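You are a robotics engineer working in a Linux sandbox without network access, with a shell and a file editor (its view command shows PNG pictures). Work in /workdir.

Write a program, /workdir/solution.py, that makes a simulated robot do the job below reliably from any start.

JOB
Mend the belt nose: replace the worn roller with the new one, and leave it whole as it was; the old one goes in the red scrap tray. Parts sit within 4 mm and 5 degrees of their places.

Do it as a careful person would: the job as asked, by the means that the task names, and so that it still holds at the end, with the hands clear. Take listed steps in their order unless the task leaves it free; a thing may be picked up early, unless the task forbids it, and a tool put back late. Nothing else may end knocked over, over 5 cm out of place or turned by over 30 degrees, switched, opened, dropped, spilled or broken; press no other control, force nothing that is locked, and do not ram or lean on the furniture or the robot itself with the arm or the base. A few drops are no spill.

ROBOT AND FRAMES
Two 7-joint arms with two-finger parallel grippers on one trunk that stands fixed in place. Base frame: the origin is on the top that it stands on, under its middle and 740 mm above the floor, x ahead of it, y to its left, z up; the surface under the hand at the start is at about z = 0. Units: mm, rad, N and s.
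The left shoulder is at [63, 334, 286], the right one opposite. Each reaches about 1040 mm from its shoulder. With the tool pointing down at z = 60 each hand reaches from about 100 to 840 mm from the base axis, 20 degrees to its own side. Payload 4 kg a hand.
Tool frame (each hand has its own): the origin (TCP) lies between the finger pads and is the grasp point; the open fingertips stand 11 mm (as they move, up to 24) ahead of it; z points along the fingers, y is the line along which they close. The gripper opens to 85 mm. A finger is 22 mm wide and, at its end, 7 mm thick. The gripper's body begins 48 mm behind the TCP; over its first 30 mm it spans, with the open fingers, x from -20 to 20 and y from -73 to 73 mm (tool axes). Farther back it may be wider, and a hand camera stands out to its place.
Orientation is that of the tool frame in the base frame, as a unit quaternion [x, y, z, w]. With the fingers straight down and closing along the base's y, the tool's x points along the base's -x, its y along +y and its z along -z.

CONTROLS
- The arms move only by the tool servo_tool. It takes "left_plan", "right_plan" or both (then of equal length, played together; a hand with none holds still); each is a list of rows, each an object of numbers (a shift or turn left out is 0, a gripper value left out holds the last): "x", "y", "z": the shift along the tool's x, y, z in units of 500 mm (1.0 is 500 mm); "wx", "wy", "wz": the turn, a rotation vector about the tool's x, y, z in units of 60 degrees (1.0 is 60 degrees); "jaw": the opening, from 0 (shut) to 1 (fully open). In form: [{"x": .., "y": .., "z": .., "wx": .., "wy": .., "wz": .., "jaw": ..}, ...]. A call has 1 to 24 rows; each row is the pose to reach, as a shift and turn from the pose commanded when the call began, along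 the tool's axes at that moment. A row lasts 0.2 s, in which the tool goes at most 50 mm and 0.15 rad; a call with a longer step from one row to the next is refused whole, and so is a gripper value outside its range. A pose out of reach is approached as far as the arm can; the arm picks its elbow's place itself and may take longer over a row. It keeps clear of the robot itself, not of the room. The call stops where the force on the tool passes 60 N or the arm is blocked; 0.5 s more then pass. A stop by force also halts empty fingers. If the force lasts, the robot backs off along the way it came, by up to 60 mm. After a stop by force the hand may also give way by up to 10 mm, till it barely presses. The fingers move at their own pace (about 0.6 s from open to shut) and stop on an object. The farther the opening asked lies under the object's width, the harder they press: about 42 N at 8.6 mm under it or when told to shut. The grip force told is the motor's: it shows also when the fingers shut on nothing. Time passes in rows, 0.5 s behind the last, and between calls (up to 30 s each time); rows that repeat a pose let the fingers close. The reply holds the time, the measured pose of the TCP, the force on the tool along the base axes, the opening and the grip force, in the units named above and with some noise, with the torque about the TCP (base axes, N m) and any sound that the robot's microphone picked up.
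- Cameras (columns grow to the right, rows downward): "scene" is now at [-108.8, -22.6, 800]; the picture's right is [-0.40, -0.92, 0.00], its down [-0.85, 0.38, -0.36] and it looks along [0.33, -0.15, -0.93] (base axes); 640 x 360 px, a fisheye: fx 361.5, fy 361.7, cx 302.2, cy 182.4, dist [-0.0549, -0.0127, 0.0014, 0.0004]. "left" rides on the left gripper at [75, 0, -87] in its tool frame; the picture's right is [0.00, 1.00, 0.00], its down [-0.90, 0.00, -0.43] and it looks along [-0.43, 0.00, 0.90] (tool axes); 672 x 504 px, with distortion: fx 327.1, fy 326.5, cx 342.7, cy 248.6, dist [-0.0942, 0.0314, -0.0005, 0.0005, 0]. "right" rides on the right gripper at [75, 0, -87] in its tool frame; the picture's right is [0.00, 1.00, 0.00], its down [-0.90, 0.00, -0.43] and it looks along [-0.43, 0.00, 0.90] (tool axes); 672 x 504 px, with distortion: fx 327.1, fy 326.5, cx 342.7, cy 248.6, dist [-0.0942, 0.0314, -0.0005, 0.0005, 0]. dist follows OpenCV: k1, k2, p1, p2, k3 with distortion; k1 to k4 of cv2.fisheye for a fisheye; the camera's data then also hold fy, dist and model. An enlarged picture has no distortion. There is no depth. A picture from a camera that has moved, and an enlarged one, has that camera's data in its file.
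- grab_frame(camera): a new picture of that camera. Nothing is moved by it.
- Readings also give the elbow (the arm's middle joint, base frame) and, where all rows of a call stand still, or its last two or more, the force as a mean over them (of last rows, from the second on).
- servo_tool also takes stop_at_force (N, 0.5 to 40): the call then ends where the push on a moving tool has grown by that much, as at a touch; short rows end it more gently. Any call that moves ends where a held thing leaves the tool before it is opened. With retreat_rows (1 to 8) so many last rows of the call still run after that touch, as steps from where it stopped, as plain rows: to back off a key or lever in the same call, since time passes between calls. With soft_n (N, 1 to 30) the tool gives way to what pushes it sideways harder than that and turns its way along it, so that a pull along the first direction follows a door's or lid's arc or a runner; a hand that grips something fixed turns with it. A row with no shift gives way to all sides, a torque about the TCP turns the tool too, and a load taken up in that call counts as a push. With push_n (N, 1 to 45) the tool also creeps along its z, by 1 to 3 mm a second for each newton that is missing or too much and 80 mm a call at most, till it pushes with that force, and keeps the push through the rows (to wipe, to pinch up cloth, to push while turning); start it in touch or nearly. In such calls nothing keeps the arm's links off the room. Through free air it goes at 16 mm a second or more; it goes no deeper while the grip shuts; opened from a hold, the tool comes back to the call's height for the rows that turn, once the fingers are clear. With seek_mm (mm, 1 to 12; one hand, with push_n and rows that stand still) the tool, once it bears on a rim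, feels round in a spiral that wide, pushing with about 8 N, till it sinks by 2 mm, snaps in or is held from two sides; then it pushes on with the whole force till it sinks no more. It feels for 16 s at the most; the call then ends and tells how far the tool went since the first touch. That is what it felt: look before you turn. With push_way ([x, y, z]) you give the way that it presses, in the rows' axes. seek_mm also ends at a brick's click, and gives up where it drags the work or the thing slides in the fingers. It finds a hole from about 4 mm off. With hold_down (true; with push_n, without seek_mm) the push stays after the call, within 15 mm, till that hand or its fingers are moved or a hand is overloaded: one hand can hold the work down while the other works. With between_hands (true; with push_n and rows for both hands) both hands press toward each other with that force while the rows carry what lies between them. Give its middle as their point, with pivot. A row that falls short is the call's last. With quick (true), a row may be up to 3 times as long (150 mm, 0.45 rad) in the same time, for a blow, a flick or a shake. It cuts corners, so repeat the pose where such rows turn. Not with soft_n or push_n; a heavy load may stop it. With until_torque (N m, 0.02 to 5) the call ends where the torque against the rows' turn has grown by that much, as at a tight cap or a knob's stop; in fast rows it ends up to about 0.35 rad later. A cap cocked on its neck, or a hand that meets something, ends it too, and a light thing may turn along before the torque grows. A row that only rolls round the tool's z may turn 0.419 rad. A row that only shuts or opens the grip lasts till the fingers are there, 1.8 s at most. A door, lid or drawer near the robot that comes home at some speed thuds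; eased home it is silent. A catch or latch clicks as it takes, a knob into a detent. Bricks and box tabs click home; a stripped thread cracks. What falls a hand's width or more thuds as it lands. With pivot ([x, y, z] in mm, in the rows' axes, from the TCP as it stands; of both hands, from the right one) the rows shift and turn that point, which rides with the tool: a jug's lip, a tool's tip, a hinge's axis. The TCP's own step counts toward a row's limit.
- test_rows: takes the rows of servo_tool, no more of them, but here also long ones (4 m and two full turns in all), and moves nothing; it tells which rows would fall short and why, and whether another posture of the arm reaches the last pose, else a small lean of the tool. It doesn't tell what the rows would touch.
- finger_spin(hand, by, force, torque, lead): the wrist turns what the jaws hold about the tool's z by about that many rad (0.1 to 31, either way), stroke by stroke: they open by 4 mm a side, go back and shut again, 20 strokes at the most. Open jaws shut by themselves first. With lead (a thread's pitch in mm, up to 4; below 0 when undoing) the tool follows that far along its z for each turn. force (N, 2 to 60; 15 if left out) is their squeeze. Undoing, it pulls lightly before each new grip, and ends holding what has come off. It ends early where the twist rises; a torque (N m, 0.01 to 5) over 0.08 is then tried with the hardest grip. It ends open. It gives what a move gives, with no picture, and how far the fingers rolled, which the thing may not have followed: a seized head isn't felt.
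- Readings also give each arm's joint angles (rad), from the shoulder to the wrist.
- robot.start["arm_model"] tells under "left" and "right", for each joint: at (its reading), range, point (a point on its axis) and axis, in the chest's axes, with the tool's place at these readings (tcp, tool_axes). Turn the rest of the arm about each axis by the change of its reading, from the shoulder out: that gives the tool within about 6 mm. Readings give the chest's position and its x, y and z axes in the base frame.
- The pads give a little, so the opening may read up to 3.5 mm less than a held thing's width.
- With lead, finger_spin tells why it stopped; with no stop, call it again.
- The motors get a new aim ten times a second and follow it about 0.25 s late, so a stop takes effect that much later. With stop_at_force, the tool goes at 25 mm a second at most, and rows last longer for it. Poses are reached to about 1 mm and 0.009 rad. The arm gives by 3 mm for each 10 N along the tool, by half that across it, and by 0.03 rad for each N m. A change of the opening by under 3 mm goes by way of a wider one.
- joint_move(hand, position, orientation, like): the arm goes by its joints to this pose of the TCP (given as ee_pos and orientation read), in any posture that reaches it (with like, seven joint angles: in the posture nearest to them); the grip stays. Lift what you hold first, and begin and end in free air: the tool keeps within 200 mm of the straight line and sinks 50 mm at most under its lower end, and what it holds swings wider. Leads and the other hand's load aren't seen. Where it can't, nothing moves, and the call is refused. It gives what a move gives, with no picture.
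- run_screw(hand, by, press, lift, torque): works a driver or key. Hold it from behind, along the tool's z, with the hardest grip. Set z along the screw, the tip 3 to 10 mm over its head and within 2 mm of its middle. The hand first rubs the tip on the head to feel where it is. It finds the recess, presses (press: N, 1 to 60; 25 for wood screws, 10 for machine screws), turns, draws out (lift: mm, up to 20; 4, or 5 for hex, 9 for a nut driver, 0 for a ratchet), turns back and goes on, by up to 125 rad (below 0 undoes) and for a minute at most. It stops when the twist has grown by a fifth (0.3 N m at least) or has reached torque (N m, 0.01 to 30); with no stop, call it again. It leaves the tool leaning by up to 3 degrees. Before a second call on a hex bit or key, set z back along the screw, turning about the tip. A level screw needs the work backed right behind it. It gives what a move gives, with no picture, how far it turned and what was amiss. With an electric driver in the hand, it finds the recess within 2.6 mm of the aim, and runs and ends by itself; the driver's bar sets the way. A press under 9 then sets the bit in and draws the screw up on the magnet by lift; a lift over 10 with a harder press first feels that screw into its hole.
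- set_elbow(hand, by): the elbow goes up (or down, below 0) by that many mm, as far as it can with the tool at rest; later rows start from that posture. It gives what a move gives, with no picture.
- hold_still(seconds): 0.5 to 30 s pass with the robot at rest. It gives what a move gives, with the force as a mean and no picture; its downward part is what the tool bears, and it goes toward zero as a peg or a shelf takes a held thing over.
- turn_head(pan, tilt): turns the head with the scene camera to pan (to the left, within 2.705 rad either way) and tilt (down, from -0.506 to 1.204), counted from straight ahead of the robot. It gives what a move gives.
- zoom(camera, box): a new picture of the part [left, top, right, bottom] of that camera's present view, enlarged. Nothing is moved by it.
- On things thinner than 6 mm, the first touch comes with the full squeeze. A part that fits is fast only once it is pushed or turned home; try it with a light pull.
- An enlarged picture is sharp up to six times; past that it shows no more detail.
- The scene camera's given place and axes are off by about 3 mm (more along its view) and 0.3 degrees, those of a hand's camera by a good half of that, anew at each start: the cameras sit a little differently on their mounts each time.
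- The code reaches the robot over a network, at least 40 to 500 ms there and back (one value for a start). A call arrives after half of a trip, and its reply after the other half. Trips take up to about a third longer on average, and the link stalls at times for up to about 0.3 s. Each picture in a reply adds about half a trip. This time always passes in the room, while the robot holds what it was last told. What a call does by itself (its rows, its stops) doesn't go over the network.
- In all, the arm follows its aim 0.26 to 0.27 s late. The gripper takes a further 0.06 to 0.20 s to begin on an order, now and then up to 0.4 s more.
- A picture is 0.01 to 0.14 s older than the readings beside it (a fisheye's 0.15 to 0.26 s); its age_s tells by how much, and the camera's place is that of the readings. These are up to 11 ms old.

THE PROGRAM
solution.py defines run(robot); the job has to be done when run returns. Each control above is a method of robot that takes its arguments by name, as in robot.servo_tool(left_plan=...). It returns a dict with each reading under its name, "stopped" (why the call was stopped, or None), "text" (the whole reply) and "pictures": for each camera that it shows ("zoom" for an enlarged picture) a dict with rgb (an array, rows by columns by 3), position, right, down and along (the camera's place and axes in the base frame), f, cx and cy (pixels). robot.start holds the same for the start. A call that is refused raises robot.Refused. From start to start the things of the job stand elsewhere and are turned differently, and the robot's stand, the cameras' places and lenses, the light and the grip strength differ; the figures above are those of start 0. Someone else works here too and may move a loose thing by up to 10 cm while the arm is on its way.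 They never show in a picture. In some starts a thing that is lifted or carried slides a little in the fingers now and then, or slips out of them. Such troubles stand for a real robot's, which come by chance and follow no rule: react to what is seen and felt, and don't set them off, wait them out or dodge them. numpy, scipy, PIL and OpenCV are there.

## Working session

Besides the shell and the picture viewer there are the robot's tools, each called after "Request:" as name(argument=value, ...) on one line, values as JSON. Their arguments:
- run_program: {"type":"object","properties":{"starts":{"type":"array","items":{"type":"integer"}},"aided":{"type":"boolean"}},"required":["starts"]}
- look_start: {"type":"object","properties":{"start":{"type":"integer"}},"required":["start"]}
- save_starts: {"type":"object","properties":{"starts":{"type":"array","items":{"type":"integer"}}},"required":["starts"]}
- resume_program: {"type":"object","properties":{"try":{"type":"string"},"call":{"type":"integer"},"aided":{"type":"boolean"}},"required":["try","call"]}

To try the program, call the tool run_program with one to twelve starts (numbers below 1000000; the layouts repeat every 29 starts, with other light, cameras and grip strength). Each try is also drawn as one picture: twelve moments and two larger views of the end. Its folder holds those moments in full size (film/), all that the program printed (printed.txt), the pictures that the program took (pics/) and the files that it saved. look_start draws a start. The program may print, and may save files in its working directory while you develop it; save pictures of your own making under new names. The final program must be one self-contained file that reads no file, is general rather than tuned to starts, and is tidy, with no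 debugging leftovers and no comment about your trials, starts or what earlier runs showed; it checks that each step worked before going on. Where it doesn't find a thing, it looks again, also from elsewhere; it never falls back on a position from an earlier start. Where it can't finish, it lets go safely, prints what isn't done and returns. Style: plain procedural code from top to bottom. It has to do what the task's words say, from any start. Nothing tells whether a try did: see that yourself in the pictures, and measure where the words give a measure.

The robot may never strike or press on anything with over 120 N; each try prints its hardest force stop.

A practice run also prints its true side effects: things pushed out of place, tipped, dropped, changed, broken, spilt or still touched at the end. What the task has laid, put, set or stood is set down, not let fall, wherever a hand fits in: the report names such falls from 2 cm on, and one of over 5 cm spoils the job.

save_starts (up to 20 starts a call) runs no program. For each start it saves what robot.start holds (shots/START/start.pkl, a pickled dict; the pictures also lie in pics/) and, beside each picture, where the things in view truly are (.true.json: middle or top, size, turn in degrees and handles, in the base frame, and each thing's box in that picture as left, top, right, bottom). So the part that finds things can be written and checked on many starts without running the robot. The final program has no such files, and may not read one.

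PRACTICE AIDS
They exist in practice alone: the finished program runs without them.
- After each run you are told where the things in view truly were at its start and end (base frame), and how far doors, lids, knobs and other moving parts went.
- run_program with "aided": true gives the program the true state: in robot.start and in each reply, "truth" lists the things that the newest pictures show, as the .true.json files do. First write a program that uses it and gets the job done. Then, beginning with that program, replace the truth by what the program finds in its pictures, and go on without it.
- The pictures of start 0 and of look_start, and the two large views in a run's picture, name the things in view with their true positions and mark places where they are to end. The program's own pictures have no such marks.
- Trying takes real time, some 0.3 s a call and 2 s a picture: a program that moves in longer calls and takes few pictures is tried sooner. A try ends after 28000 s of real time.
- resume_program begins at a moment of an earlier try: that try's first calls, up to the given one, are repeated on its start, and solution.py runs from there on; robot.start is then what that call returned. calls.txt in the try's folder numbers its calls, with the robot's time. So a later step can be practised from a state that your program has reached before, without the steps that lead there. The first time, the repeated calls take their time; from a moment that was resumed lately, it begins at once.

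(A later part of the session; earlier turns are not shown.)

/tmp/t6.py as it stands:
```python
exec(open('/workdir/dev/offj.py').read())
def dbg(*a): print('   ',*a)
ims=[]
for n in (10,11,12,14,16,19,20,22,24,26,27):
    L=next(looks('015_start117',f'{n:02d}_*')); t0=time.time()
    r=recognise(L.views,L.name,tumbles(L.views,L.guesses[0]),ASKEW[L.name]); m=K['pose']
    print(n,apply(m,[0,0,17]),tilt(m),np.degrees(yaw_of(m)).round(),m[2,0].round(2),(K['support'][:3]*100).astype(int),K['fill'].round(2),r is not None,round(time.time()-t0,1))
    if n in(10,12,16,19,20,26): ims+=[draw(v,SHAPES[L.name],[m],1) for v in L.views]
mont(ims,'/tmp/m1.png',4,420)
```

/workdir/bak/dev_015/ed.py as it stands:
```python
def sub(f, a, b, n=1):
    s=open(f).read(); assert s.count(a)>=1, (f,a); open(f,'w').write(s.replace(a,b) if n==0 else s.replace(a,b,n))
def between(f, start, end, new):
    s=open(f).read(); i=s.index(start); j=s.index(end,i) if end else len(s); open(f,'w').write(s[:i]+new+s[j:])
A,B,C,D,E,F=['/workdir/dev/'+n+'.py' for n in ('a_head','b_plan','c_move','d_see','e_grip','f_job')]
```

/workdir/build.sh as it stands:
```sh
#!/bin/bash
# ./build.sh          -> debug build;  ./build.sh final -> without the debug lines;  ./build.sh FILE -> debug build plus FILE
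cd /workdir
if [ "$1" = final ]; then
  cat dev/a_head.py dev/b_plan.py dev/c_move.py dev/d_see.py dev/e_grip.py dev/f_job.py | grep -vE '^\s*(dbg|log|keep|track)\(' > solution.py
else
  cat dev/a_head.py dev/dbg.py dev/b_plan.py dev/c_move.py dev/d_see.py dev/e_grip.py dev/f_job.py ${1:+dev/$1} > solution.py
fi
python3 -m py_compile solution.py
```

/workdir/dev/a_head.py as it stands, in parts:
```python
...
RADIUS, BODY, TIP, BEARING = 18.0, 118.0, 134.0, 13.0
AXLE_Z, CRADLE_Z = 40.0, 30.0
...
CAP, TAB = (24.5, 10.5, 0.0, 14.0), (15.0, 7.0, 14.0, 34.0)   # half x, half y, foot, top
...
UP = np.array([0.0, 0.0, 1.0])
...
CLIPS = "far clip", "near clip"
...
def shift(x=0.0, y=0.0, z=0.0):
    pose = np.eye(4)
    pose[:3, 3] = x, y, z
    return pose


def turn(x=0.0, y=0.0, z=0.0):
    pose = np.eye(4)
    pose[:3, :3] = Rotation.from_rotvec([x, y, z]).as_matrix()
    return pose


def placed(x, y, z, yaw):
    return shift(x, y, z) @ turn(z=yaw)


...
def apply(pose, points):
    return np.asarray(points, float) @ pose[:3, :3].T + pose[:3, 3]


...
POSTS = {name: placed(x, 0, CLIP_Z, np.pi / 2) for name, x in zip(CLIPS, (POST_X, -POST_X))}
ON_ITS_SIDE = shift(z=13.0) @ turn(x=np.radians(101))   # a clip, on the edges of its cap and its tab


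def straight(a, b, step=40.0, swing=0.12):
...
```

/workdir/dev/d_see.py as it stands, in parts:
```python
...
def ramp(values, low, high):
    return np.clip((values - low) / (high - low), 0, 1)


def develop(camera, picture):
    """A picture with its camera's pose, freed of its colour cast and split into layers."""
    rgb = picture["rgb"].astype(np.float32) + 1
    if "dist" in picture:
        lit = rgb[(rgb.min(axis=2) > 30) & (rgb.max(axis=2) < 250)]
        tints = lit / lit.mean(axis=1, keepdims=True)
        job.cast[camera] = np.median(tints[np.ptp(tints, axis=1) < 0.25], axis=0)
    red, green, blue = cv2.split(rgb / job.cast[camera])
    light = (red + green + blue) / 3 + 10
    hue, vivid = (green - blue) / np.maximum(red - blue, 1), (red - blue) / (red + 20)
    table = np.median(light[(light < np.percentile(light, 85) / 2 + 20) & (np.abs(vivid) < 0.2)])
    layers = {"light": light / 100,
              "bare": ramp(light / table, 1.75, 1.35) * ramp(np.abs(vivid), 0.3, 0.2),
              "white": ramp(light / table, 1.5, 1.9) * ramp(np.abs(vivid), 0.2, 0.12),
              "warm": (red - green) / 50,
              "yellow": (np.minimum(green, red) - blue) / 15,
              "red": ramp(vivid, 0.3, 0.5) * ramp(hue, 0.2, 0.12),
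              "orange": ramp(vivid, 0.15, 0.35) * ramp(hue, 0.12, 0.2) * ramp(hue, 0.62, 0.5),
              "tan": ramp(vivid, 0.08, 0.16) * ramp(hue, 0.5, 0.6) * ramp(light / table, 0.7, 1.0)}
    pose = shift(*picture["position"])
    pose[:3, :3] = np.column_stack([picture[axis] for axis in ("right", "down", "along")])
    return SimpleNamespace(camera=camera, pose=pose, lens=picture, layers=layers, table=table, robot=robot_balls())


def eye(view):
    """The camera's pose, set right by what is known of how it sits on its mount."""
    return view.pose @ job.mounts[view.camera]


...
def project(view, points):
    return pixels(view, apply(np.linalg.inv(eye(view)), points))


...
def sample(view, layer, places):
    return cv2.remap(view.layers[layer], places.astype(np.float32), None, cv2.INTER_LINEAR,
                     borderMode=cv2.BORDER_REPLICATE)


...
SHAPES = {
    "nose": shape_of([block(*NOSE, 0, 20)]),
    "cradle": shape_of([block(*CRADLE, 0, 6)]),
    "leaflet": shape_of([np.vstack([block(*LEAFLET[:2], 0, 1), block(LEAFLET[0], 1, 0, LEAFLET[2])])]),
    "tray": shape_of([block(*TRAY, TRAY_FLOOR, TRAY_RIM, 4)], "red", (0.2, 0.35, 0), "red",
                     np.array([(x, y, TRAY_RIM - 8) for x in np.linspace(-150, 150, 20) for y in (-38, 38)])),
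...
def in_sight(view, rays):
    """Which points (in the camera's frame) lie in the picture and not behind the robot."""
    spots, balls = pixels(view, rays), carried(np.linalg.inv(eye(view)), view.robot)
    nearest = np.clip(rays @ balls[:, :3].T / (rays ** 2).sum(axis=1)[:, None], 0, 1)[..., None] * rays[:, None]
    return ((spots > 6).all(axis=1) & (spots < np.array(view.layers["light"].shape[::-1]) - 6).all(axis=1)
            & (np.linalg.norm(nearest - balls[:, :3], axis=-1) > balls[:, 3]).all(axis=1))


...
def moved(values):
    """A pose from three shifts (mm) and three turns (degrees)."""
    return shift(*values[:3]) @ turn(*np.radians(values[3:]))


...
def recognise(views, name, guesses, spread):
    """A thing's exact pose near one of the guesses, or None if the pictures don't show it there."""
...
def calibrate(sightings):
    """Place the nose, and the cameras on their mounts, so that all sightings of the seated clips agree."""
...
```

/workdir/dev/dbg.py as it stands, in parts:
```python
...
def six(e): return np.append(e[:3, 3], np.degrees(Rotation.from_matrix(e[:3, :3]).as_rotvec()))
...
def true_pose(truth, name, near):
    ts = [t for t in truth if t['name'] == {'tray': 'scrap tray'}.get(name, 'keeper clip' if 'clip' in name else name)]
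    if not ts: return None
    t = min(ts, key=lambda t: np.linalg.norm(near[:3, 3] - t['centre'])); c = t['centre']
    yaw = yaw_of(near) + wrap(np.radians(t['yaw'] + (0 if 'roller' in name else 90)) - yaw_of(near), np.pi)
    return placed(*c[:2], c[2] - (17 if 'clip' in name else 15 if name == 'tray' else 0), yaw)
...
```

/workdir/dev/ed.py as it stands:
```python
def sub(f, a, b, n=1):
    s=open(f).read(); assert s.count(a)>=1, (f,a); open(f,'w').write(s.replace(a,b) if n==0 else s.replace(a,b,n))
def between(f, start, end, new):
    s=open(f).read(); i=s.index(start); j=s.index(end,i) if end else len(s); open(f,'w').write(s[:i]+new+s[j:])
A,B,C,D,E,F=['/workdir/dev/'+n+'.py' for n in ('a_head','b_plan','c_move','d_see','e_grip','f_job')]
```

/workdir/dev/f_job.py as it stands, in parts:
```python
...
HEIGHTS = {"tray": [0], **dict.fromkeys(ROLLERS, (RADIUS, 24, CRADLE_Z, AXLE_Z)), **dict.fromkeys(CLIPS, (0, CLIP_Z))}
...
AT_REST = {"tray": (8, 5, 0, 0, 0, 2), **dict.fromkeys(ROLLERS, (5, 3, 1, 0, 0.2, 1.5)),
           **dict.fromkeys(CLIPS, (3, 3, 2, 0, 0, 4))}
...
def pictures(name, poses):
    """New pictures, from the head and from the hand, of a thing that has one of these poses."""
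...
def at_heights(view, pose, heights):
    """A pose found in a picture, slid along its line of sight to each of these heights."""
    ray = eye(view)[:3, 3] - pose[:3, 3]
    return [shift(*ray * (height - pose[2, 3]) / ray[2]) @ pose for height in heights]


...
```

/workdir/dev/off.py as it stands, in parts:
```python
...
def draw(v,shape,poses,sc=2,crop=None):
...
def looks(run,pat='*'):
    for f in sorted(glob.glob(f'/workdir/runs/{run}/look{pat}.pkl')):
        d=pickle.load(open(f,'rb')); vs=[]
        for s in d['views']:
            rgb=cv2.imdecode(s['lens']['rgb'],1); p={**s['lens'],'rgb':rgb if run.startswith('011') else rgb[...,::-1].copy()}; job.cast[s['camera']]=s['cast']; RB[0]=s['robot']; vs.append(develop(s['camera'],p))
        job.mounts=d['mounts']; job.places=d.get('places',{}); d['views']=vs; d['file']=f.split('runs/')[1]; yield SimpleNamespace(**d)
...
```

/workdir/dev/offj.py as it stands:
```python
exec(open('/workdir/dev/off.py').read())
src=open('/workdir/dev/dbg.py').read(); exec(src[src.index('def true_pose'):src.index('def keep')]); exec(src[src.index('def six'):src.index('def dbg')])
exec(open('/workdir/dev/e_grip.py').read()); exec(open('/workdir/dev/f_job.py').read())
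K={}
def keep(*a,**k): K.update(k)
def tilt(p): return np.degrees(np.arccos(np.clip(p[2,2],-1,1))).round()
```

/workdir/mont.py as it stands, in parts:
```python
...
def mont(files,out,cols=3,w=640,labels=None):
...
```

View /tmp/m1.png

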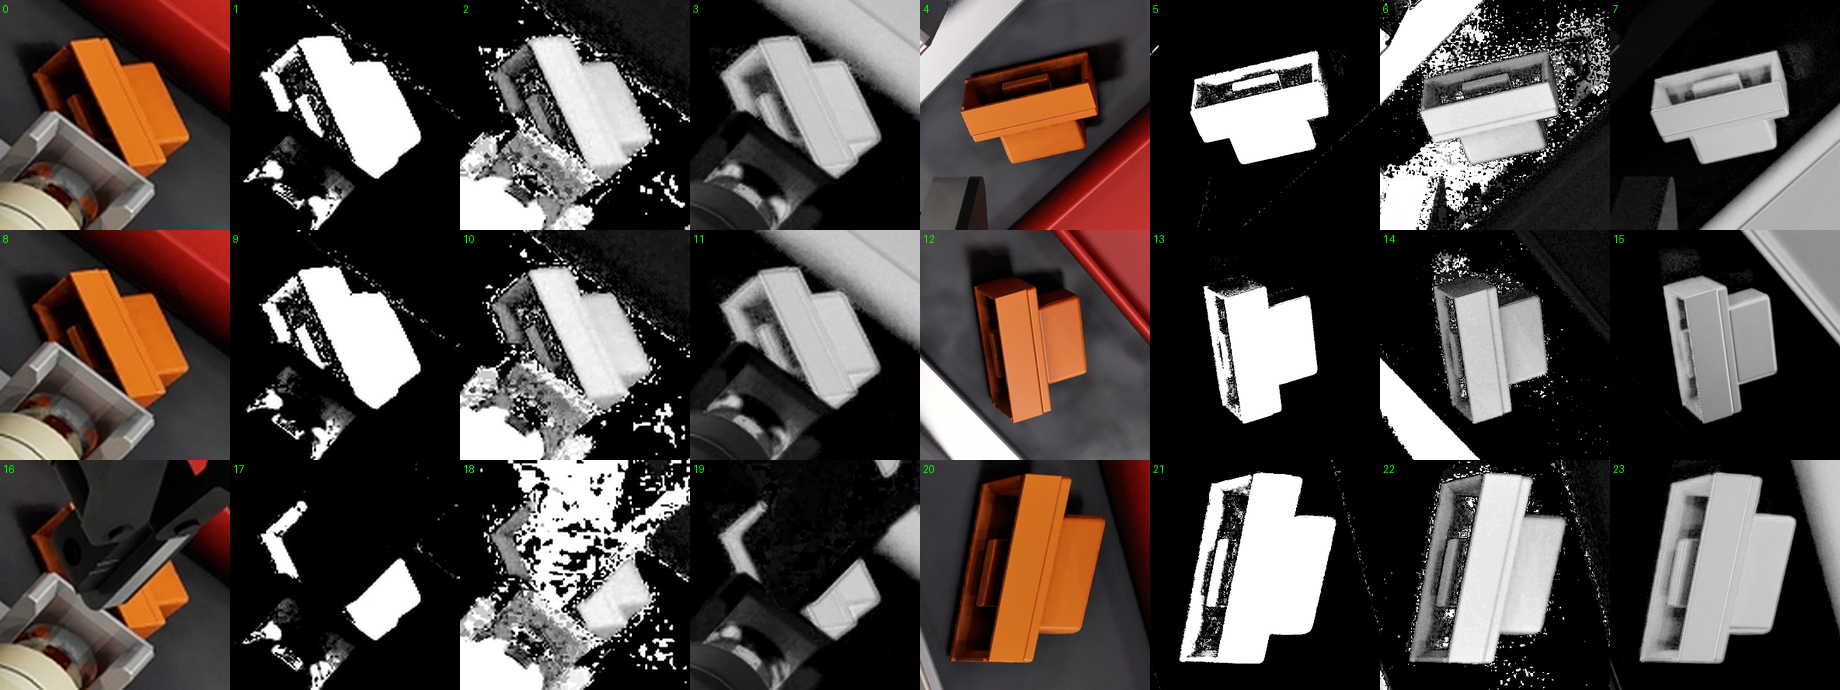

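```bash
cd /workdir && cat > /tmp/e4.py <<'EOF'
exec(open('/workdir/dev/ed.py').read())
between(D,'def tumbles(','def calibrate(','''def clip_patch(view):
    """The largest orange patch in a picture, with the dark of the clip's mouth filled in."""
    count, labels, sizes, _ = cv2.connectedComponentsWithStats(np.uint8(view.layers["orange"] > 0.5))
    patch = np.zeros(labels.shape, np.float32)
    if count > 1:
        cv2.fillConvexPoly(patch, cv2.convexHull(np.argwhere(labels == 1 + np.argmax(sizes[1:, 4]))[:, ::-1]), 1)
    return patch * np.maximum(view.layers["orange"], view.layers["red"] * (view.layers["light"] < view.table / 150))


def covered(poses, origin, points):
    """For a clip in each pose: which of the rays from an origin through these points meet it."""
    start = np.einsum("ni,nij->nj", origin - poses[:, :3, 3], poses[:, :3, :3])[:, None]
    way, met = (points - origin) @ poses[:, :3, :3] + 1e-9, False
    for x, y, foot, top in (CAP, TAB):
        ends = (np.array([(-x, -y, foot), (x, y, top)])[:, None, None] - start) / way
        met = met | (ends.min(axis=0).max(axis=-1) < ends.max(axis=0).min(axis=-1))
    return met


def tumbles(views, guess):
    """The few poses of a clip, lying any way near a guess, that best cover its colour in the pictures."""
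    def score(poses):
        shares = [(met * seen).sum(axis=1) / (np.maximum(met, seen).sum(axis=1) + 30) for origin, points, seen in rays
                  for met in [covered(poses @ shift(z=-CAP[3]), origin, points)]]
        lowest = (poses[:, 2, :3] @ (SHAPES[CLIPS[0]].corners - CAP[3] * UP).T).min(axis=1) + poses[:, 2, 3]
        return np.sum(shares, axis=0) - np.minimum(np.abs(lowest), 8) / 200

    rough, random, sights, rays = apply(guess, CAP[3] * UP), np.random.default_rng(0), [], []
    for view in views:
        view.layers["clip"] = clip_patch(view)
        spots = np.argwhere(view.layers["clip"] > 0.5)
        if len(spots) > 500:
            sights.append((view, spots.mean(axis=0)[::-1]))
    if not sights:
        return [guess]
    middle = least_squares(lambda point: np.concatenate(
        [(point - rough) / 5] + [project(view, point) - spot for view, spot in sights]), rough).x
    for view, _ in sights:
        points = middle + np.array(list(product(np.arange(-36, 37, 2.4), repeat=2))) @ eye(view)[:3, :2].T
        points = points[in_sight(view, apply(np.linalg.inv(eye(view)), points))]
        if len(points):
            rays.append((eye(view)[:3, 3], points, sample(view, "clip", project(view, points)[None])))
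    poses = np.array([shift(*middle) @ turn(z=yaw) @ turn(y=pitch) @ turn(x=roll)
                      for yaw in np.radians(np.arange(0, 360, 15)) for pitch in np.radians([0, -30, 30, -65, 65])
                      for roll in np.radians([0, 30, 65, 101, 140, 180])])
    for count, size in ((24, 5), (16, 4), (12, 3), (8, 2), (6, 1.5), (6, 1)):
        kept = []
        for pose in poses[np.argsort(-score(poses))]:
            if len(kept) < count and all(np.abs(pose[:3, 2] - other[:3, 2]).max() > size / 20 for other in kept):
                kept.append(pose)
        poses = np.array(kept + [pose @ moved(random.normal(size=6) * size * [0.5, 0.5, 0.5, 1.5, 1.5, 1.5])
                                 for pose in kept for _ in range(25)])
    dbg("tumbles", middle, len(rays), score(np.array(kept)) * 100)
    return [pose @ shift(z=-CAP[3]) for pose in kept[:4]]


''')
EOF
python3 /tmp/e4.py && python3 /tmp/t6.py
```

```text
    tumbles [ 327.1 -436.    18.9] 2 [136.1 135.9 135.2 135.1 134.6 134.5]
10 [ 327.8 -440.9   14.6] 106.0 12.0 -0.08 [72 69 68] 0.81 True 3.6
    tumbles [ 327.1 -436.6   18.8] 2 [136.3 135.8 135.7 135.6 135.4 135.3]
11 [ 327.9 -440.6   15.2] 106.0 11.0 -0.1 [66 65 64] 0.81 True 3.4
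    tumbles [ 328.7 -439.8   16.9] 2 [136.9 135.6 134.5 133.2 133.1 133.1]
12 [ 329.  -446.9   14.8] 142.0 12.0 -0.21 [30 56 54] 0.81 False 3.5
    tumbles [ 327.5 -441.5   17.1] 2 [148.3 147.9 147.2 146.9 145.6 145.4]
14 [ 327.6 -444.2   11.9] 105.0 14.0 -0.08 [84 65 72] 0.87 True 3.0
    tumbles [ 333.9 -433.7   10.5] 2 [108.  107.1 107.1 107.  106.9 106.8]
16 [ 327.5 -431.3   20.4] 62.0 -160.0 0.2 [36 24 32] 0.67 False 1.8
    tumbles [ 328.6 -446.7   -0.5] 2 [105.8 104.4 104.4 104.  103.6 102.7]
19 [ 331.4 -443.    11.3] 67.0 162.0 0.73 [34 46 50] 1.0 False 2.0
    tumbles [ 328.6 -446.8   -0.5] 2 [107.2 106.9 106.6 105.4 105.3 105. ]
20 [ 331.5 -442.7   11.9] 66.0 163.0 0.72 [34 44 52] 1.0 False 2.3
    tumbles [ 329.4 -441.6   15.1] 1 [71.4 71.4 71.3 70.8 70.7 70.4]
22 [ 335.1 -443.3   12. ] 119.0 53.0 0.17 [73 55 59] 0.87 False 1.4
    tumbles [ 320.6 -433.1   29.3] 2 [143.1 142.8 142.2 141.  140.9 140.7]
24 [ 322.4 -442.    25.1] 113.0 12.0 -0.17 [55 62 85] 0.93 True 2.6
    tumbles [ 326.6 -442.9   15.3] 2 [155.8 154.9 150.4 149.8 149.6 149.4]
26 [ 328.6 -445.7   15.4] 116.0 18.0 -0.21 [53 60 91] 0.94 True 2.5
    tumbles [ 326.7 -442.8   15.3] 2 [154.2 151.8 151.6 151.5 150.9 150.2]
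27 [ 326.9 -445.2   13.3] 116.0 16.0 -0.12 [82 60 93] 0.91 True 2.9
```

View /tmp/m1.png

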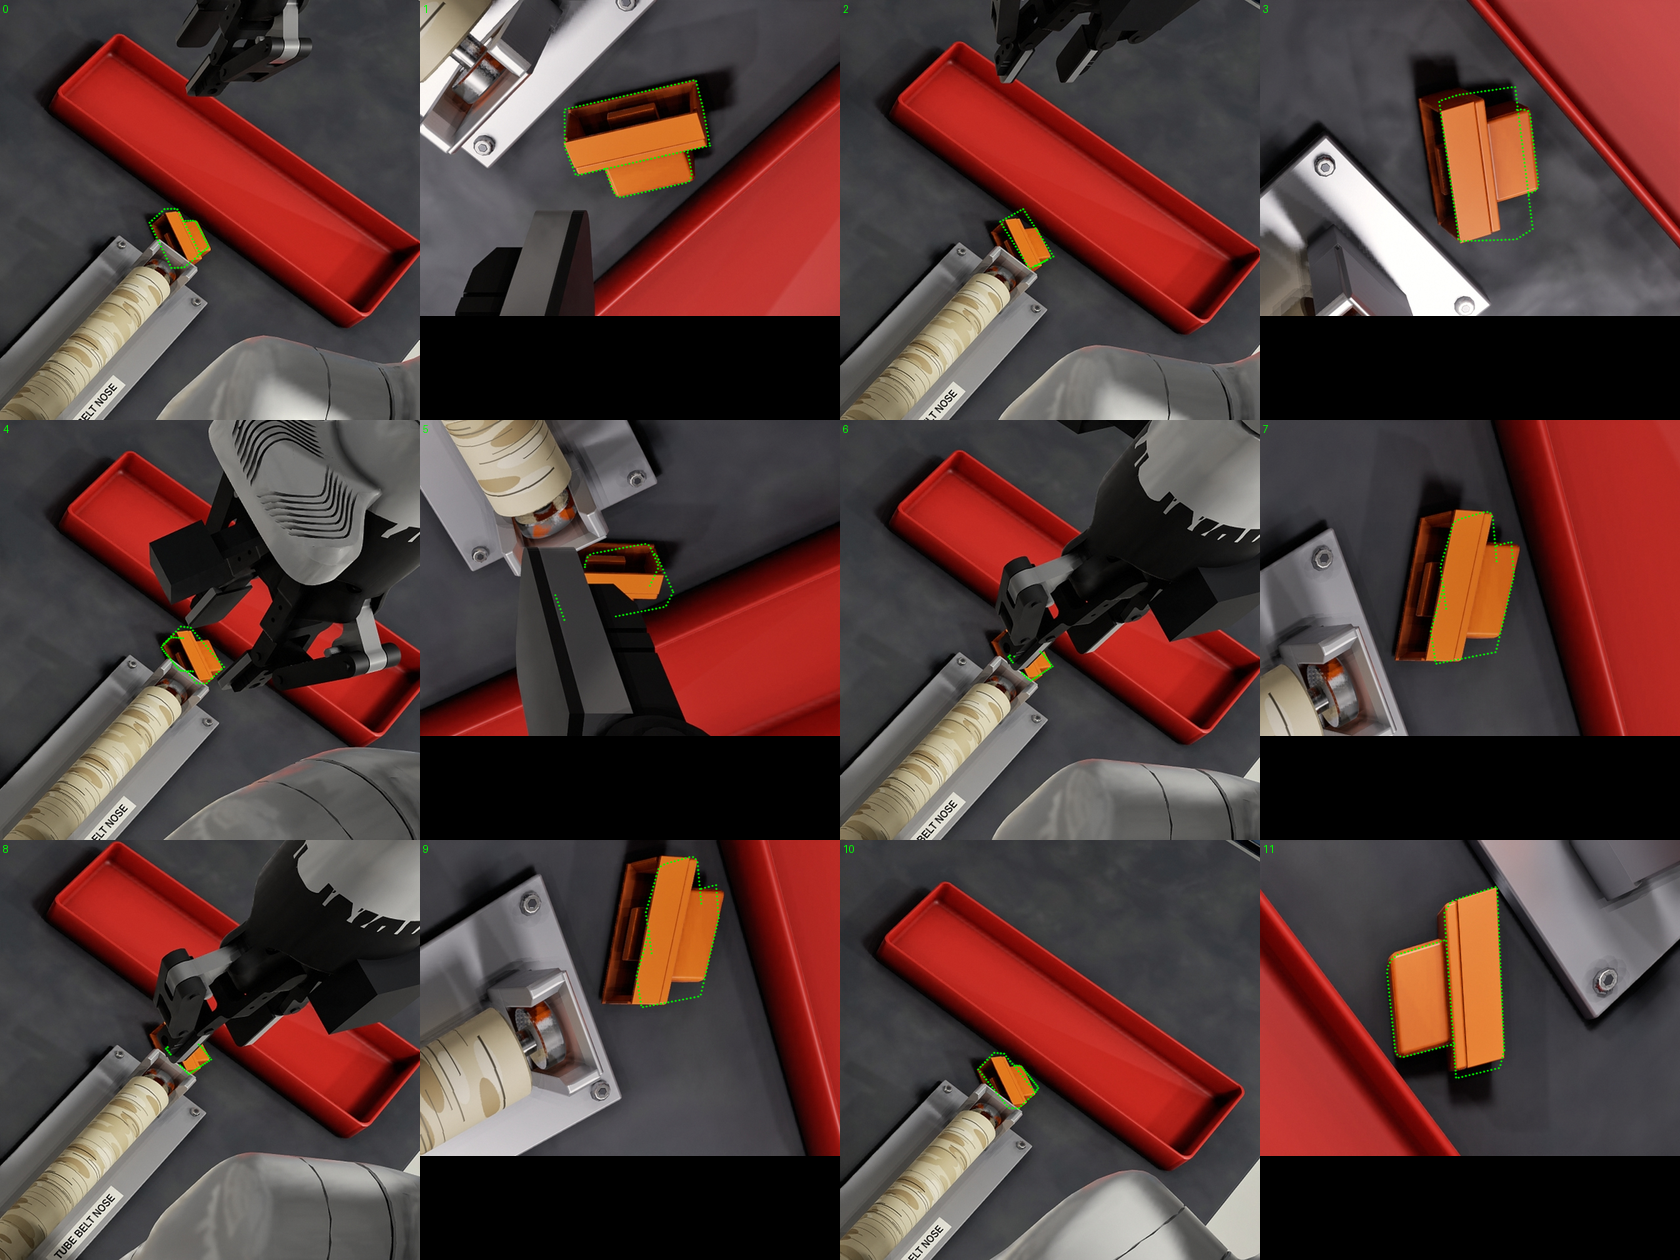

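```bash
cd /workdir && cat > /tmp/t7.py <<'EOF'
exec(open('/workdir/dev/offj.py').read())
ims=[]
for n in (10,12,19,26):
    L=next(looks('015_start117',f'{n:02d}_*'))
    print([t for t in L.truth if 'clip' in t['name']][-1])
    for v in L.views:
        T=placed(327,-443,10,np.radians(14))@turn(x=np.radians(102))@shift(z=-17); c=project(v,apply(T,[0,0,17])).astype(int); r=int(v.lens['f']*45/np.linalg.norm(eye(v)[:3,3]-T[:3,3])); box=(c[0]-r,c[1]-r,c[0]+r,c[1]+r)
        ims+=[draw(v,SHAPES[L.name],[T],1).crop(box)]+[Image.fromarray(np.uint8(a.clip(0,1)*255)).convert('RGB').crop(box) for a in (clip_patch(v),)]
        print(v.table)
mont(ims,'/tmp/m1.png',8,230)
EOF
python3 /tmp/t7.py
```

```text
{'name': 'keeper clip', 'centre': [327.0, -443.0, 10.0], 'size': [21.0, 49.0, 34.0], 'yaw': 104.0, 'tilt': 102, 'foot_top_z': [-4.0, 24.0]}
71.658646
73.571
{'name': 'keeper clip', 'centre': [327.0, -443.0, 10.0], 'size': [21.0, 49.0, 34.0], 'yaw': 104.0, 'tilt': 102, 'foot_top_z': [-4.0, 24.0]}
70.01083
78.33019
{'name': 'keeper clip', 'centre': [327.0, -443.0, 10.0], 'size': [21.0, 49.0, 34.0], 'yaw': 104.0, 'tilt': 102, 'foot_top_z': [-4.0, 24.0]}
68.01073
65.774796
{'name': 'keeper clip', 'centre': [327.0, -443.0, 10.0], 'size': [21.0, 49.0, 34.0], 'yaw': 104.0, 'tilt': 102, 'foot_top_z': [-4.0, 24.0]}
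71.99315
73.885254
```

View /tmp/m1.png

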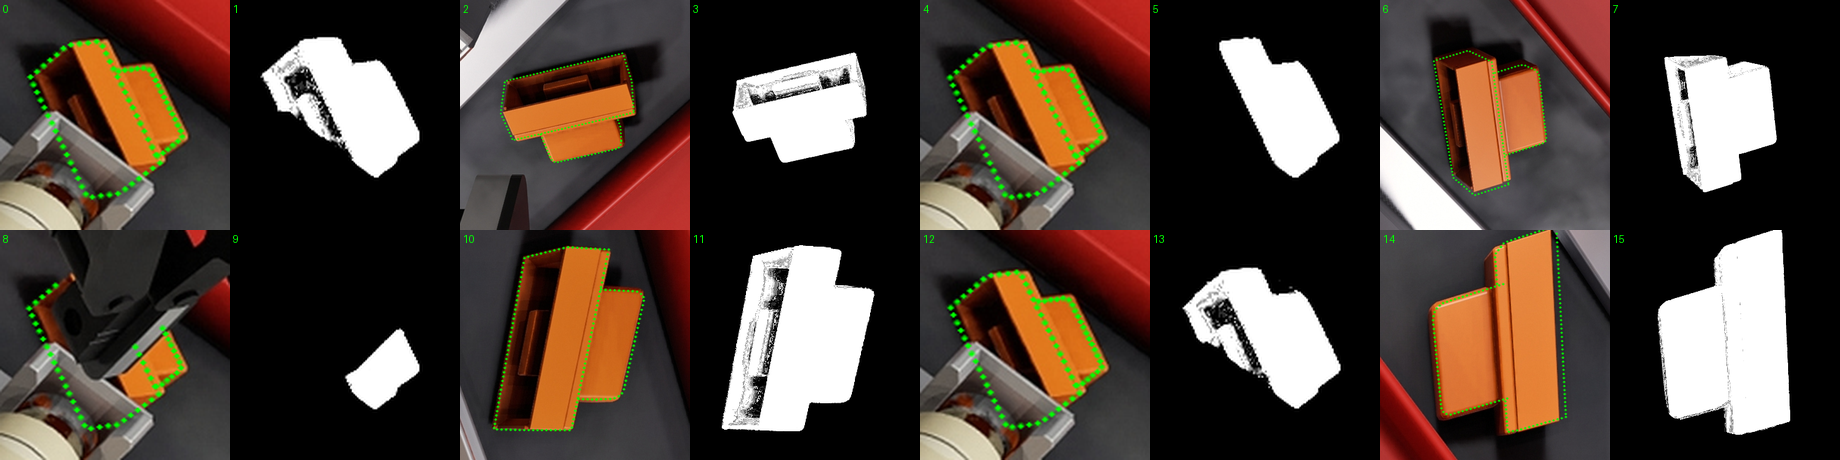

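```bash
cd /workdir && cat > /tmp/e4.py <<'EOF'
exec(open('/workdir/dev/ed.py').read())
between(D,'def clip_patch(','def covered(','')
sub(D,'''              "tan": ramp''','''              "hollow": ramp(vivid, 0.08, 0.2) * ramp(light / table, 0.7, 0.5),
              "tan": ramp''')
between(D,'def tumbles(','def calibrate(','''def tumbles(views, guess):
    """The few poses of a clip, lying any way near a guess, that best cover its colour in the pictures."""
    def score(poses):
        poses = poses @ shift(z=-CAP[3])
        lowest = (poses[:, 2, :3] @ SHAPES[CLIPS[0]].corners.T).min(axis=1) + poses[:, 2, 3]
        unsteady = np.linalg.norm(np.abs(poses[:, None, 2, :3] + UP) - UP - STEADY, axis=2).min(axis=1)
        return (sum(covered(poses, origin, points) @ votes for origin, points, votes in rays)
                - np.minimum(np.abs(lowest), 8) / 200 - np.minimum(unsteady, 0.25) / 5)

    rough, random, sights, rays = apply(guess, CAP[3] * UP), np.random.default_rng(0), [], []
    for view in views:
        count, _, sizes, middles = cv2.connectedComponentsWithStats(np.uint8(view.layers["orange"] > 0.5))
        if count > 1 and sizes[1:, 4].max() > 500:
            sights.append((view, middles[1 + np.argmax(sizes[1:, 4])]))
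    if not sights:
        return [guess]
    middles = [least_squares(lambda point: np.concatenate(
        [(point - rough) * [0.1, 0.1, hold]] + [project(view, point) - spot for view, spot in sights]), rough).x
        for hold in (20, 0.1)]
    for view, _ in sights:
        points = middles[1] + np.array(list(product(np.arange(-42, 43, 2.4), repeat=2))) @ eye(view)[:3, :2].T
        orange, hollow, bare = (sample(view, layer, project(view, points)[None])[0] for layer in ("orange", "hollow", "bare"))
        votes = orange + (1 - orange) * (0.3 * hollow - (1 - hollow) * (0.3 + 0.7 * bare))
        votes *= in_sight(view, apply(np.linalg.inv(eye(view)), points))
        rays.append((eye(view)[:3, 3], points, votes / 250))
    poses = np.array([shift(*middle) @ turn(z=yaw) @ turn(y=pitch) @ turn(x=roll)
                      for middle in middles for yaw in np.radians(np.arange(0, 360, 15))
                      for pitch in np.radians([0, -30, 30, -65, 65]) for roll in np.radians([0, 50, 101, 140, 180])])
    for count, size in ((24, 5), (16, 4), (12, 3), (8, 2), (6, 1.5), (6, 1)):
        kept = []
        for pose in poses[np.argsort(-score(poses))]:
            if len(kept) < count and all(np.abs(pose[:3, 2] - other[:3, 2]).max() > size / 20 for other in kept):
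                kept.append(pose)
        poses = np.array(kept + [pose @ moved(random.normal(size=6) * size * [0.5, 0.5, 0.5, 1.5, 1.5, 1.5])
                                 for pose in kept for _ in range(25)])
    dbg("tumbles", middles, len(rays), score(np.array(kept)) * 100, np.degrees(np.arccos(np.array(kept)[:, 2, 2].clip(-1, 1))))
    return [pose @ shift(z=-CAP[3]) for pose in kept[:4]]


''')
sub(A,'''on the edges of its cap and its tab
''','''on the edges of its cap and its tab
STEADY = np.array([UP, ON_ITS_SIDE[2, :3], (0.9, 0, -0.43), -UP])   # which way is up for a clip at rest
''')
EOF
python3 /tmp/e4.py && python3 /tmp/t6.py
```

```text
    tumbles [array([ 327.4, -440.5,   14. ]), array([ 327.5, -438.5,   18.3])] 2 [158.4 156.7 156.2 156.2 155.9 154.8] [107.1 104.7 107.7 101.8  97.9 112.8]
10 [ 328.1 -442.7   10.6] 106.0 14.0 0.03 [89 67 70] 0.84 True 4.7
    tumbles [array([ 327.4, -440.9,   14. ]), array([ 327.4, -438.9,   18.2])] 2 [155.5 154.3 153.9 151.3 150.8 150.2] [106.4 102.7  99.4 109.2  98.  111.1]
11 [ 328.1 -442.7   10.4] 106.0 15.0 0.04 [77 60 65] 0.81 True 4.0
    tumbles [array([ 327.2, -441.2,   14. ]), array([ 328.1, -440.2,   17.8])] 2 [163.8 160.6 160.5 160.4 160.2 159.4] [108.6  31.6  36.2 115.   30.  103.2]
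12 [ 328.8 -442.9   10.4] 106.0 14.0 0.02 [69 77 88] 0.87 True 3.6
    tumbles [array([ 327.2, -442.1,   14. ]), array([ 327.5, -441.8,   18.9])] 2 [174.3 174.2 174.  169.5 169.4 169.1] [108.1 100.3 105.8 102.1 100.7  96.4]
14 [ 327.6 -444.2   11.8] 105.0 14.0 -0.08 [85 65 72] 0.87 True 4.1
    tumbles [array([ 334.7, -433.7,   14. ]), array([ 344.7, -445.4,   -7.8])] 2 [74.4 73.  72.8 72.5 72.5 72.5] [ 97.2 105.5  98.7 105.6 102.5 100.2]
16 [ 341.3 -441.4    0.4] 95.0 127.0 0.42 [44 43 34] 0.64 False 3.6
    tumbles [array([ 326.1, -442.2,   14. ]), array([ 330.1, -450.3,   -5. ])] 2 [136.7 133.8 132.6 131.7 130.4 130.1] [107.  111.2 102.4 103.8 106.9 100.7]
19 [ 326.5 -441.9   12.1] 106.0 13.0 -0.01 [82 65 69] 0.76 True 3.5
    tumbles [array([ 326.1, -442.3,   14. ]), array([ 330.1, -450.4,   -5.1])] 2 [136.9 135.9 134.3 133.7 132.9 132.6] [105.6 109.6 107.4 109.7 106.3 100.4]
20 [ 327.2 -441.3   13.1] 106.0 15.0 0.06 [86 66 68] 0.84 True 3.4
    tumbles [array([ 329.9, -444.7,   14. ]), array([ 328.9, -443.6,   15.9])] 1 [78.2 78.1 77.8 77.7 77.1 77. ] [  5.8  96.1 100.6   9.6 104.4   6.5]
22 [ 335.8 -448.6   12.3] 96.0 40.0 -0.07 [47 44 45] 0.75 False 2.1
    tumbles [array([ 325.4, -436.4,   14. ]), array([ 319., -433.,   34.])] 2 [144.6 143.8 143.2 143.  142.6 142.4] [1.6 2.9 9.5 7.4 7.1 5.4]
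24 [ 321.7 -435.8   36.5] 11.0 -166.0 0.02 [43 63 71] 0.83 False 4.0
    tumbles [array([ 326.1, -442.8,   14. ]), array([ 326.5, -443.6,   17.3])] 2 [188.4 187.4 184.5 183.8 183.2 182.6] [103.  106.7 105.5 100.2 115.8  95.8]
26 [ 327.9 -444.6   10.8] 104.0 13.0 0.02 [68 67 92] 0.91 True 3.0
    tumbles [array([ 326.2, -442.9,   14. ]), array([ 326.6, -443.5,   17.3])] 2 [190.7 188.7 188.4 187.9 185.5 185.2] [118.2 101.9  98.1 114.1 118.5 104.7]
27 [ 327.1 -445.2   13. ] 116.0 16.0 -0.1 [82 60 92] 0.91 True 3.1
```

View /tmp/m1.png

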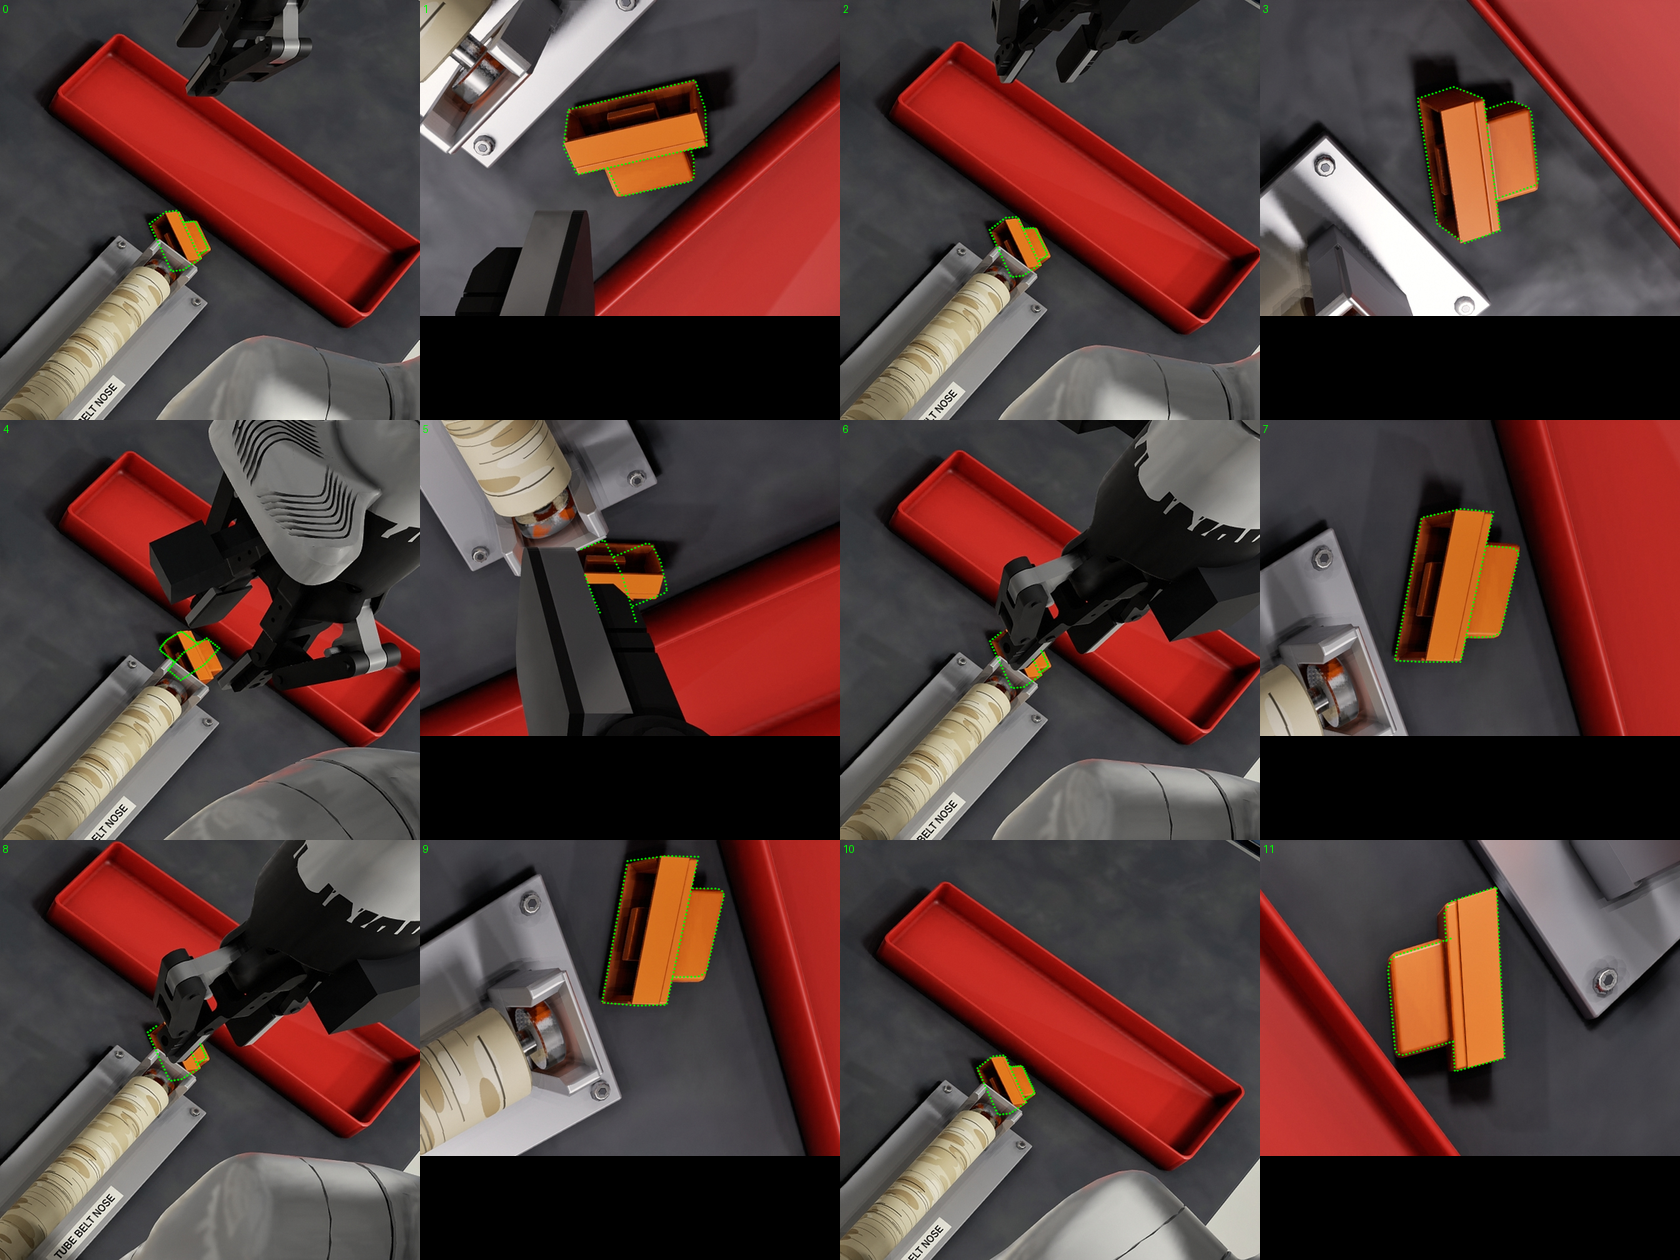

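```bash
cd /workdir && ./build.sh && cat > /tmp/t8.py <<'EOF'
exec(open('/workdir/dev/offj.py').read())
import multiprocessing as mp
def one(run):
    out=[]; sv=None
    for L in looks(run,'*new_roller'):
        if L.held: continue
        T=true_pose(L.truth,NEW,L.pose)
        if T[2,3]>35: continue
        if sv is None:
            sv=L.views[0]; r=recognise(L.views,NEW,at_heights(sv,L.guesses[0],HEIGHTS[NEW]),AT_REST[NEW]); first=K['pose']
        else:
            g=shift(*(L.guess[:3,3]-old[:3,3]))@first if 0 else first
            r=recognise(L.views,NEW,[g,*at_heights(sv,g,(RADIUS,CRADLE_Z))],AT_REST[NEW])
        m=K['pose']; out.append(f"{L.file[4:19]} {len(L.views)} {six(np.linalg.inv(T)@m)[[0,1,2,4,5]]} {(K['support'][:3]*100).astype(int)} {K['fill']:.2f} {r is not None}")
    return '\n'.join(out)
with mp.Pool(4) as p: print('\n'.join(p.map(one,[f'015_start{n}' for n in range(116,128)])))
EOF
nproc; OMP_NUM_THREADS=1 timeout 500 python3 /tmp/t8.py
```

```text
2
start116/look04 2 [ 2.6  2.5  4.2 -0.3 -0.6] [90 92 90] 0.98 True
start116/look20 2 [-0.7  0.4 -0.7 -0.6 -0.3] [92 97 91] 0.99 True
start117/look04 2 [-0.4  4.8 -0.4  0.1  0.2] [93 88 90] 0.98 True
start118/look04 2 [ 6.8 -1.2  2.5 -0.2  0.4] [96 91 91] 0.98 True
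start118/look20 2 [-0.5 -1.3 -1.8 -0.5  0.5] [94 93 91] 0.99 True
start119/look04 2 [-5.1  1.1  2.5 -0.1  0.3] [86 93 89] 0.98 True
start119/look20 2 [ 0.3 -0.5 -1.2 -0.3  0.4] [84 95 91] 0.95 True
start120/look04 2 [ 3.8  2.7  2.  -0.  -0.3] [86 87 85] 0.97 True
start120/look20 2 [ 1.4  0.8 -1.1  0.3  0. ] [79 93 92] 0.98 True
start121/look04 2 [-2.7  2.6  0.8 -0.1  0. ] [87 89 86] 0.97 True
start121/look20 2 [ 0.2 -0.2 -1.2 -0.1  0.6] [70 69 75] 0.98 True
start122/look04 2 [ 2.8 -3.   0.3 -0.1 -0.5] [88 90 88] 0.98 True
start122/look20 2 [ 0.5  0.5 -1.4 -0.3 -0.3] [82 92 87] 0.99 True
start123/look04 2 [ 0.9 -0.2 -3.2 -0.2  0.1] [88 90 88] 0.97 True
start123/look20 2 [ 0.7 -0.2 -1.9 -0.1  0.1] [89 91 89] 0.98 True
start124/look04 2 [ 1.   1.   0.1 -0.1 -0.1] [87 93 89] 0.97 True
start124/look20 2 [ 0.8 -0.1 -1.7  0.  -0. ] [94 91 90] 0.98 True
start125/look04 2 [-3.5  0.4  1.8 -0.1 -0.5] [96 90 91] 0.98 True
start125/look20 2 [-0.   0.1 -1.2 -0.5 -0.4] [93 95 92] 0.99 True
start126/look04 2 [-1.6  3.2  0.4 -0.1 -0.3] [84 86 85] 0.97 True
start126/look20 2 [ 0.8  0.6 -1.9 -0.  -0. ] [81 89 75] 0.94 True
start127/look04 2 [  1.4 -10.  -12.8  -0.2  -0.2] [73 74 86] 0.99 True
start127/look20 2 [ 0.3 -0.8  0.3  0.5 -0.1] [69 91 79] 0.99 True
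```

Request:
run_program(starts=[117,120,126], aided=true)

```text
start 117: the program ran to its end; ended at 281 s after 146 calls; force stops 0; side effects: none; picture: runs/016_start117/film.png
truly, at the start (base frame, mm): new roller middle [189.0, -156.0, 18.0], turned 155.0 degrees; keeper clip middle [94.0, -214.0, 71.0], turned -45.0 degrees; keeper clip middle [281.0, -401.0, 71.0], turned -45.0 degrees; worn roller middle [187.0, -308.0, 40.0], turned -45.0 degrees; red scrap tray top [393.0, -491.0, 4.0], turned -45.0 degrees; leaflet middle [380.0, -68.0, 133.0], turned -45.0 degrees; scrap tray middle [393.0, -491.0, 15.0], turned -45.0 degrees
truly, at the end (base frame, mm): new roller middle [187.0, -307.0, 40.0], turned 135.0 degrees; keeper clip middle [94.0, -214.0, 71.0], turned -45.0 degrees; keeper clip middle [281.0, -401.0, 71.0], turned -45.0 degrees; worn roller middle [390.0, -485.0, 22.0], turned -135.0 degrees; red scrap tray top [393.0, -491.0, 4.0], turned -45.0 degrees; leaflet middle [380.0, -68.0, 133.0], turned -45.0 degrees; scrap tray middle [393.0, -491.0, 15.0], turned -45.0 degrees
The belt nose is mended and the worn roller is in the scrap tray.

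start 120: the program ran to its end; ended at 333 s after 154 calls; force stops 0; side effects: none; picture: runs/016_start120/film.png
truly, at the start (base frame, mm): new roller middle [18.0, -110.0, 30.0], turned 45.0 degrees; keeper clip middle [94.0, -214.0, 71.0], turned -45.0 degrees; keeper clip middle [281.0, -401.0, 71.0], turned -45.0 degrees; worn roller middle [187.0, -308.0, 40.0], turned -45.0 degrees; red scrap tray top [393.0, -491.0, 4.0], turned -45.0 degrees; leaflet middle [428.0, -66.0, 133.0], turned -50.0 degrees; scrap tray middle [393.0, -491.0, 15.0], turned -45.0 degrees
truly, at the end (base frame, mm): new roller middle [187.0, -307.0, 40.0], turned -45.0 degrees; keeper clip middle [94.0, -214.0, 71.0], turned -45.0 degrees; keeper clip middle [281.0, -401.0, 71.0], turned 135.0 degrees; worn roller middle [393.0, -491.0, 22.0], turned -134.0 degrees; red scrap tray top [393.0, -491.0, 4.0], turned -45.0 degrees; leaflet middle [428.0, -66.0, 133.0], turned -50.0 degrees; scrap tray middle [393.0, -491.0, 15.0], turned -45.0 degrees
The belt nose is mended and the worn roller is in the scrap tray.

start 126: the program ran to its end; ended at 293 s after 131 calls; force stops 0; side effects: none; picture: runs/016_start126/film.png
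truly, at the start (base frame, mm): new roller middle [18.0, -110.0, 30.0], turned 45.0 degrees; keeper clip middle [94.0, -214.0, 71.0], turned -45.0 degrees; keeper clip middle [281.0, -401.0, 71.0], turned -45.0 degrees; worn roller middle [187.0, -308.0, 40.0], turned -45.0 degrees; red scrap tray top [393.0, -491.0, 4.0], turned -45.0 degrees; leaflet middle [357.0, -55.0, 133.0], turned -38.0 degrees; scrap tray middle [393.0, -491.0, 15.0], turned -45.0 degrees
truly, at the end (base frame, mm): new roller middle [187.0, -307.0, 40.0], turned -45.0 degrees; keeper clip middle [94.0, -214.0, 71.0], turned -45.0 degrees; keeper clip middle [281.0, -401.0, 71.0], turned -45.0 degrees; worn roller middle [391.0, -486.0, 22.0], turned -135.0 degrees; red scrap tray top [393.0, -491.0, 4.0], turned -45.0 degrees; leaflet middle [357.0, -55.0, 133.0], turned -38.0 degrees; scrap tray middle [393.0, -491.0, 15.0], turned -45.0 degrees
The belt nose is mended and the worn roller is in the scrap tray.
```

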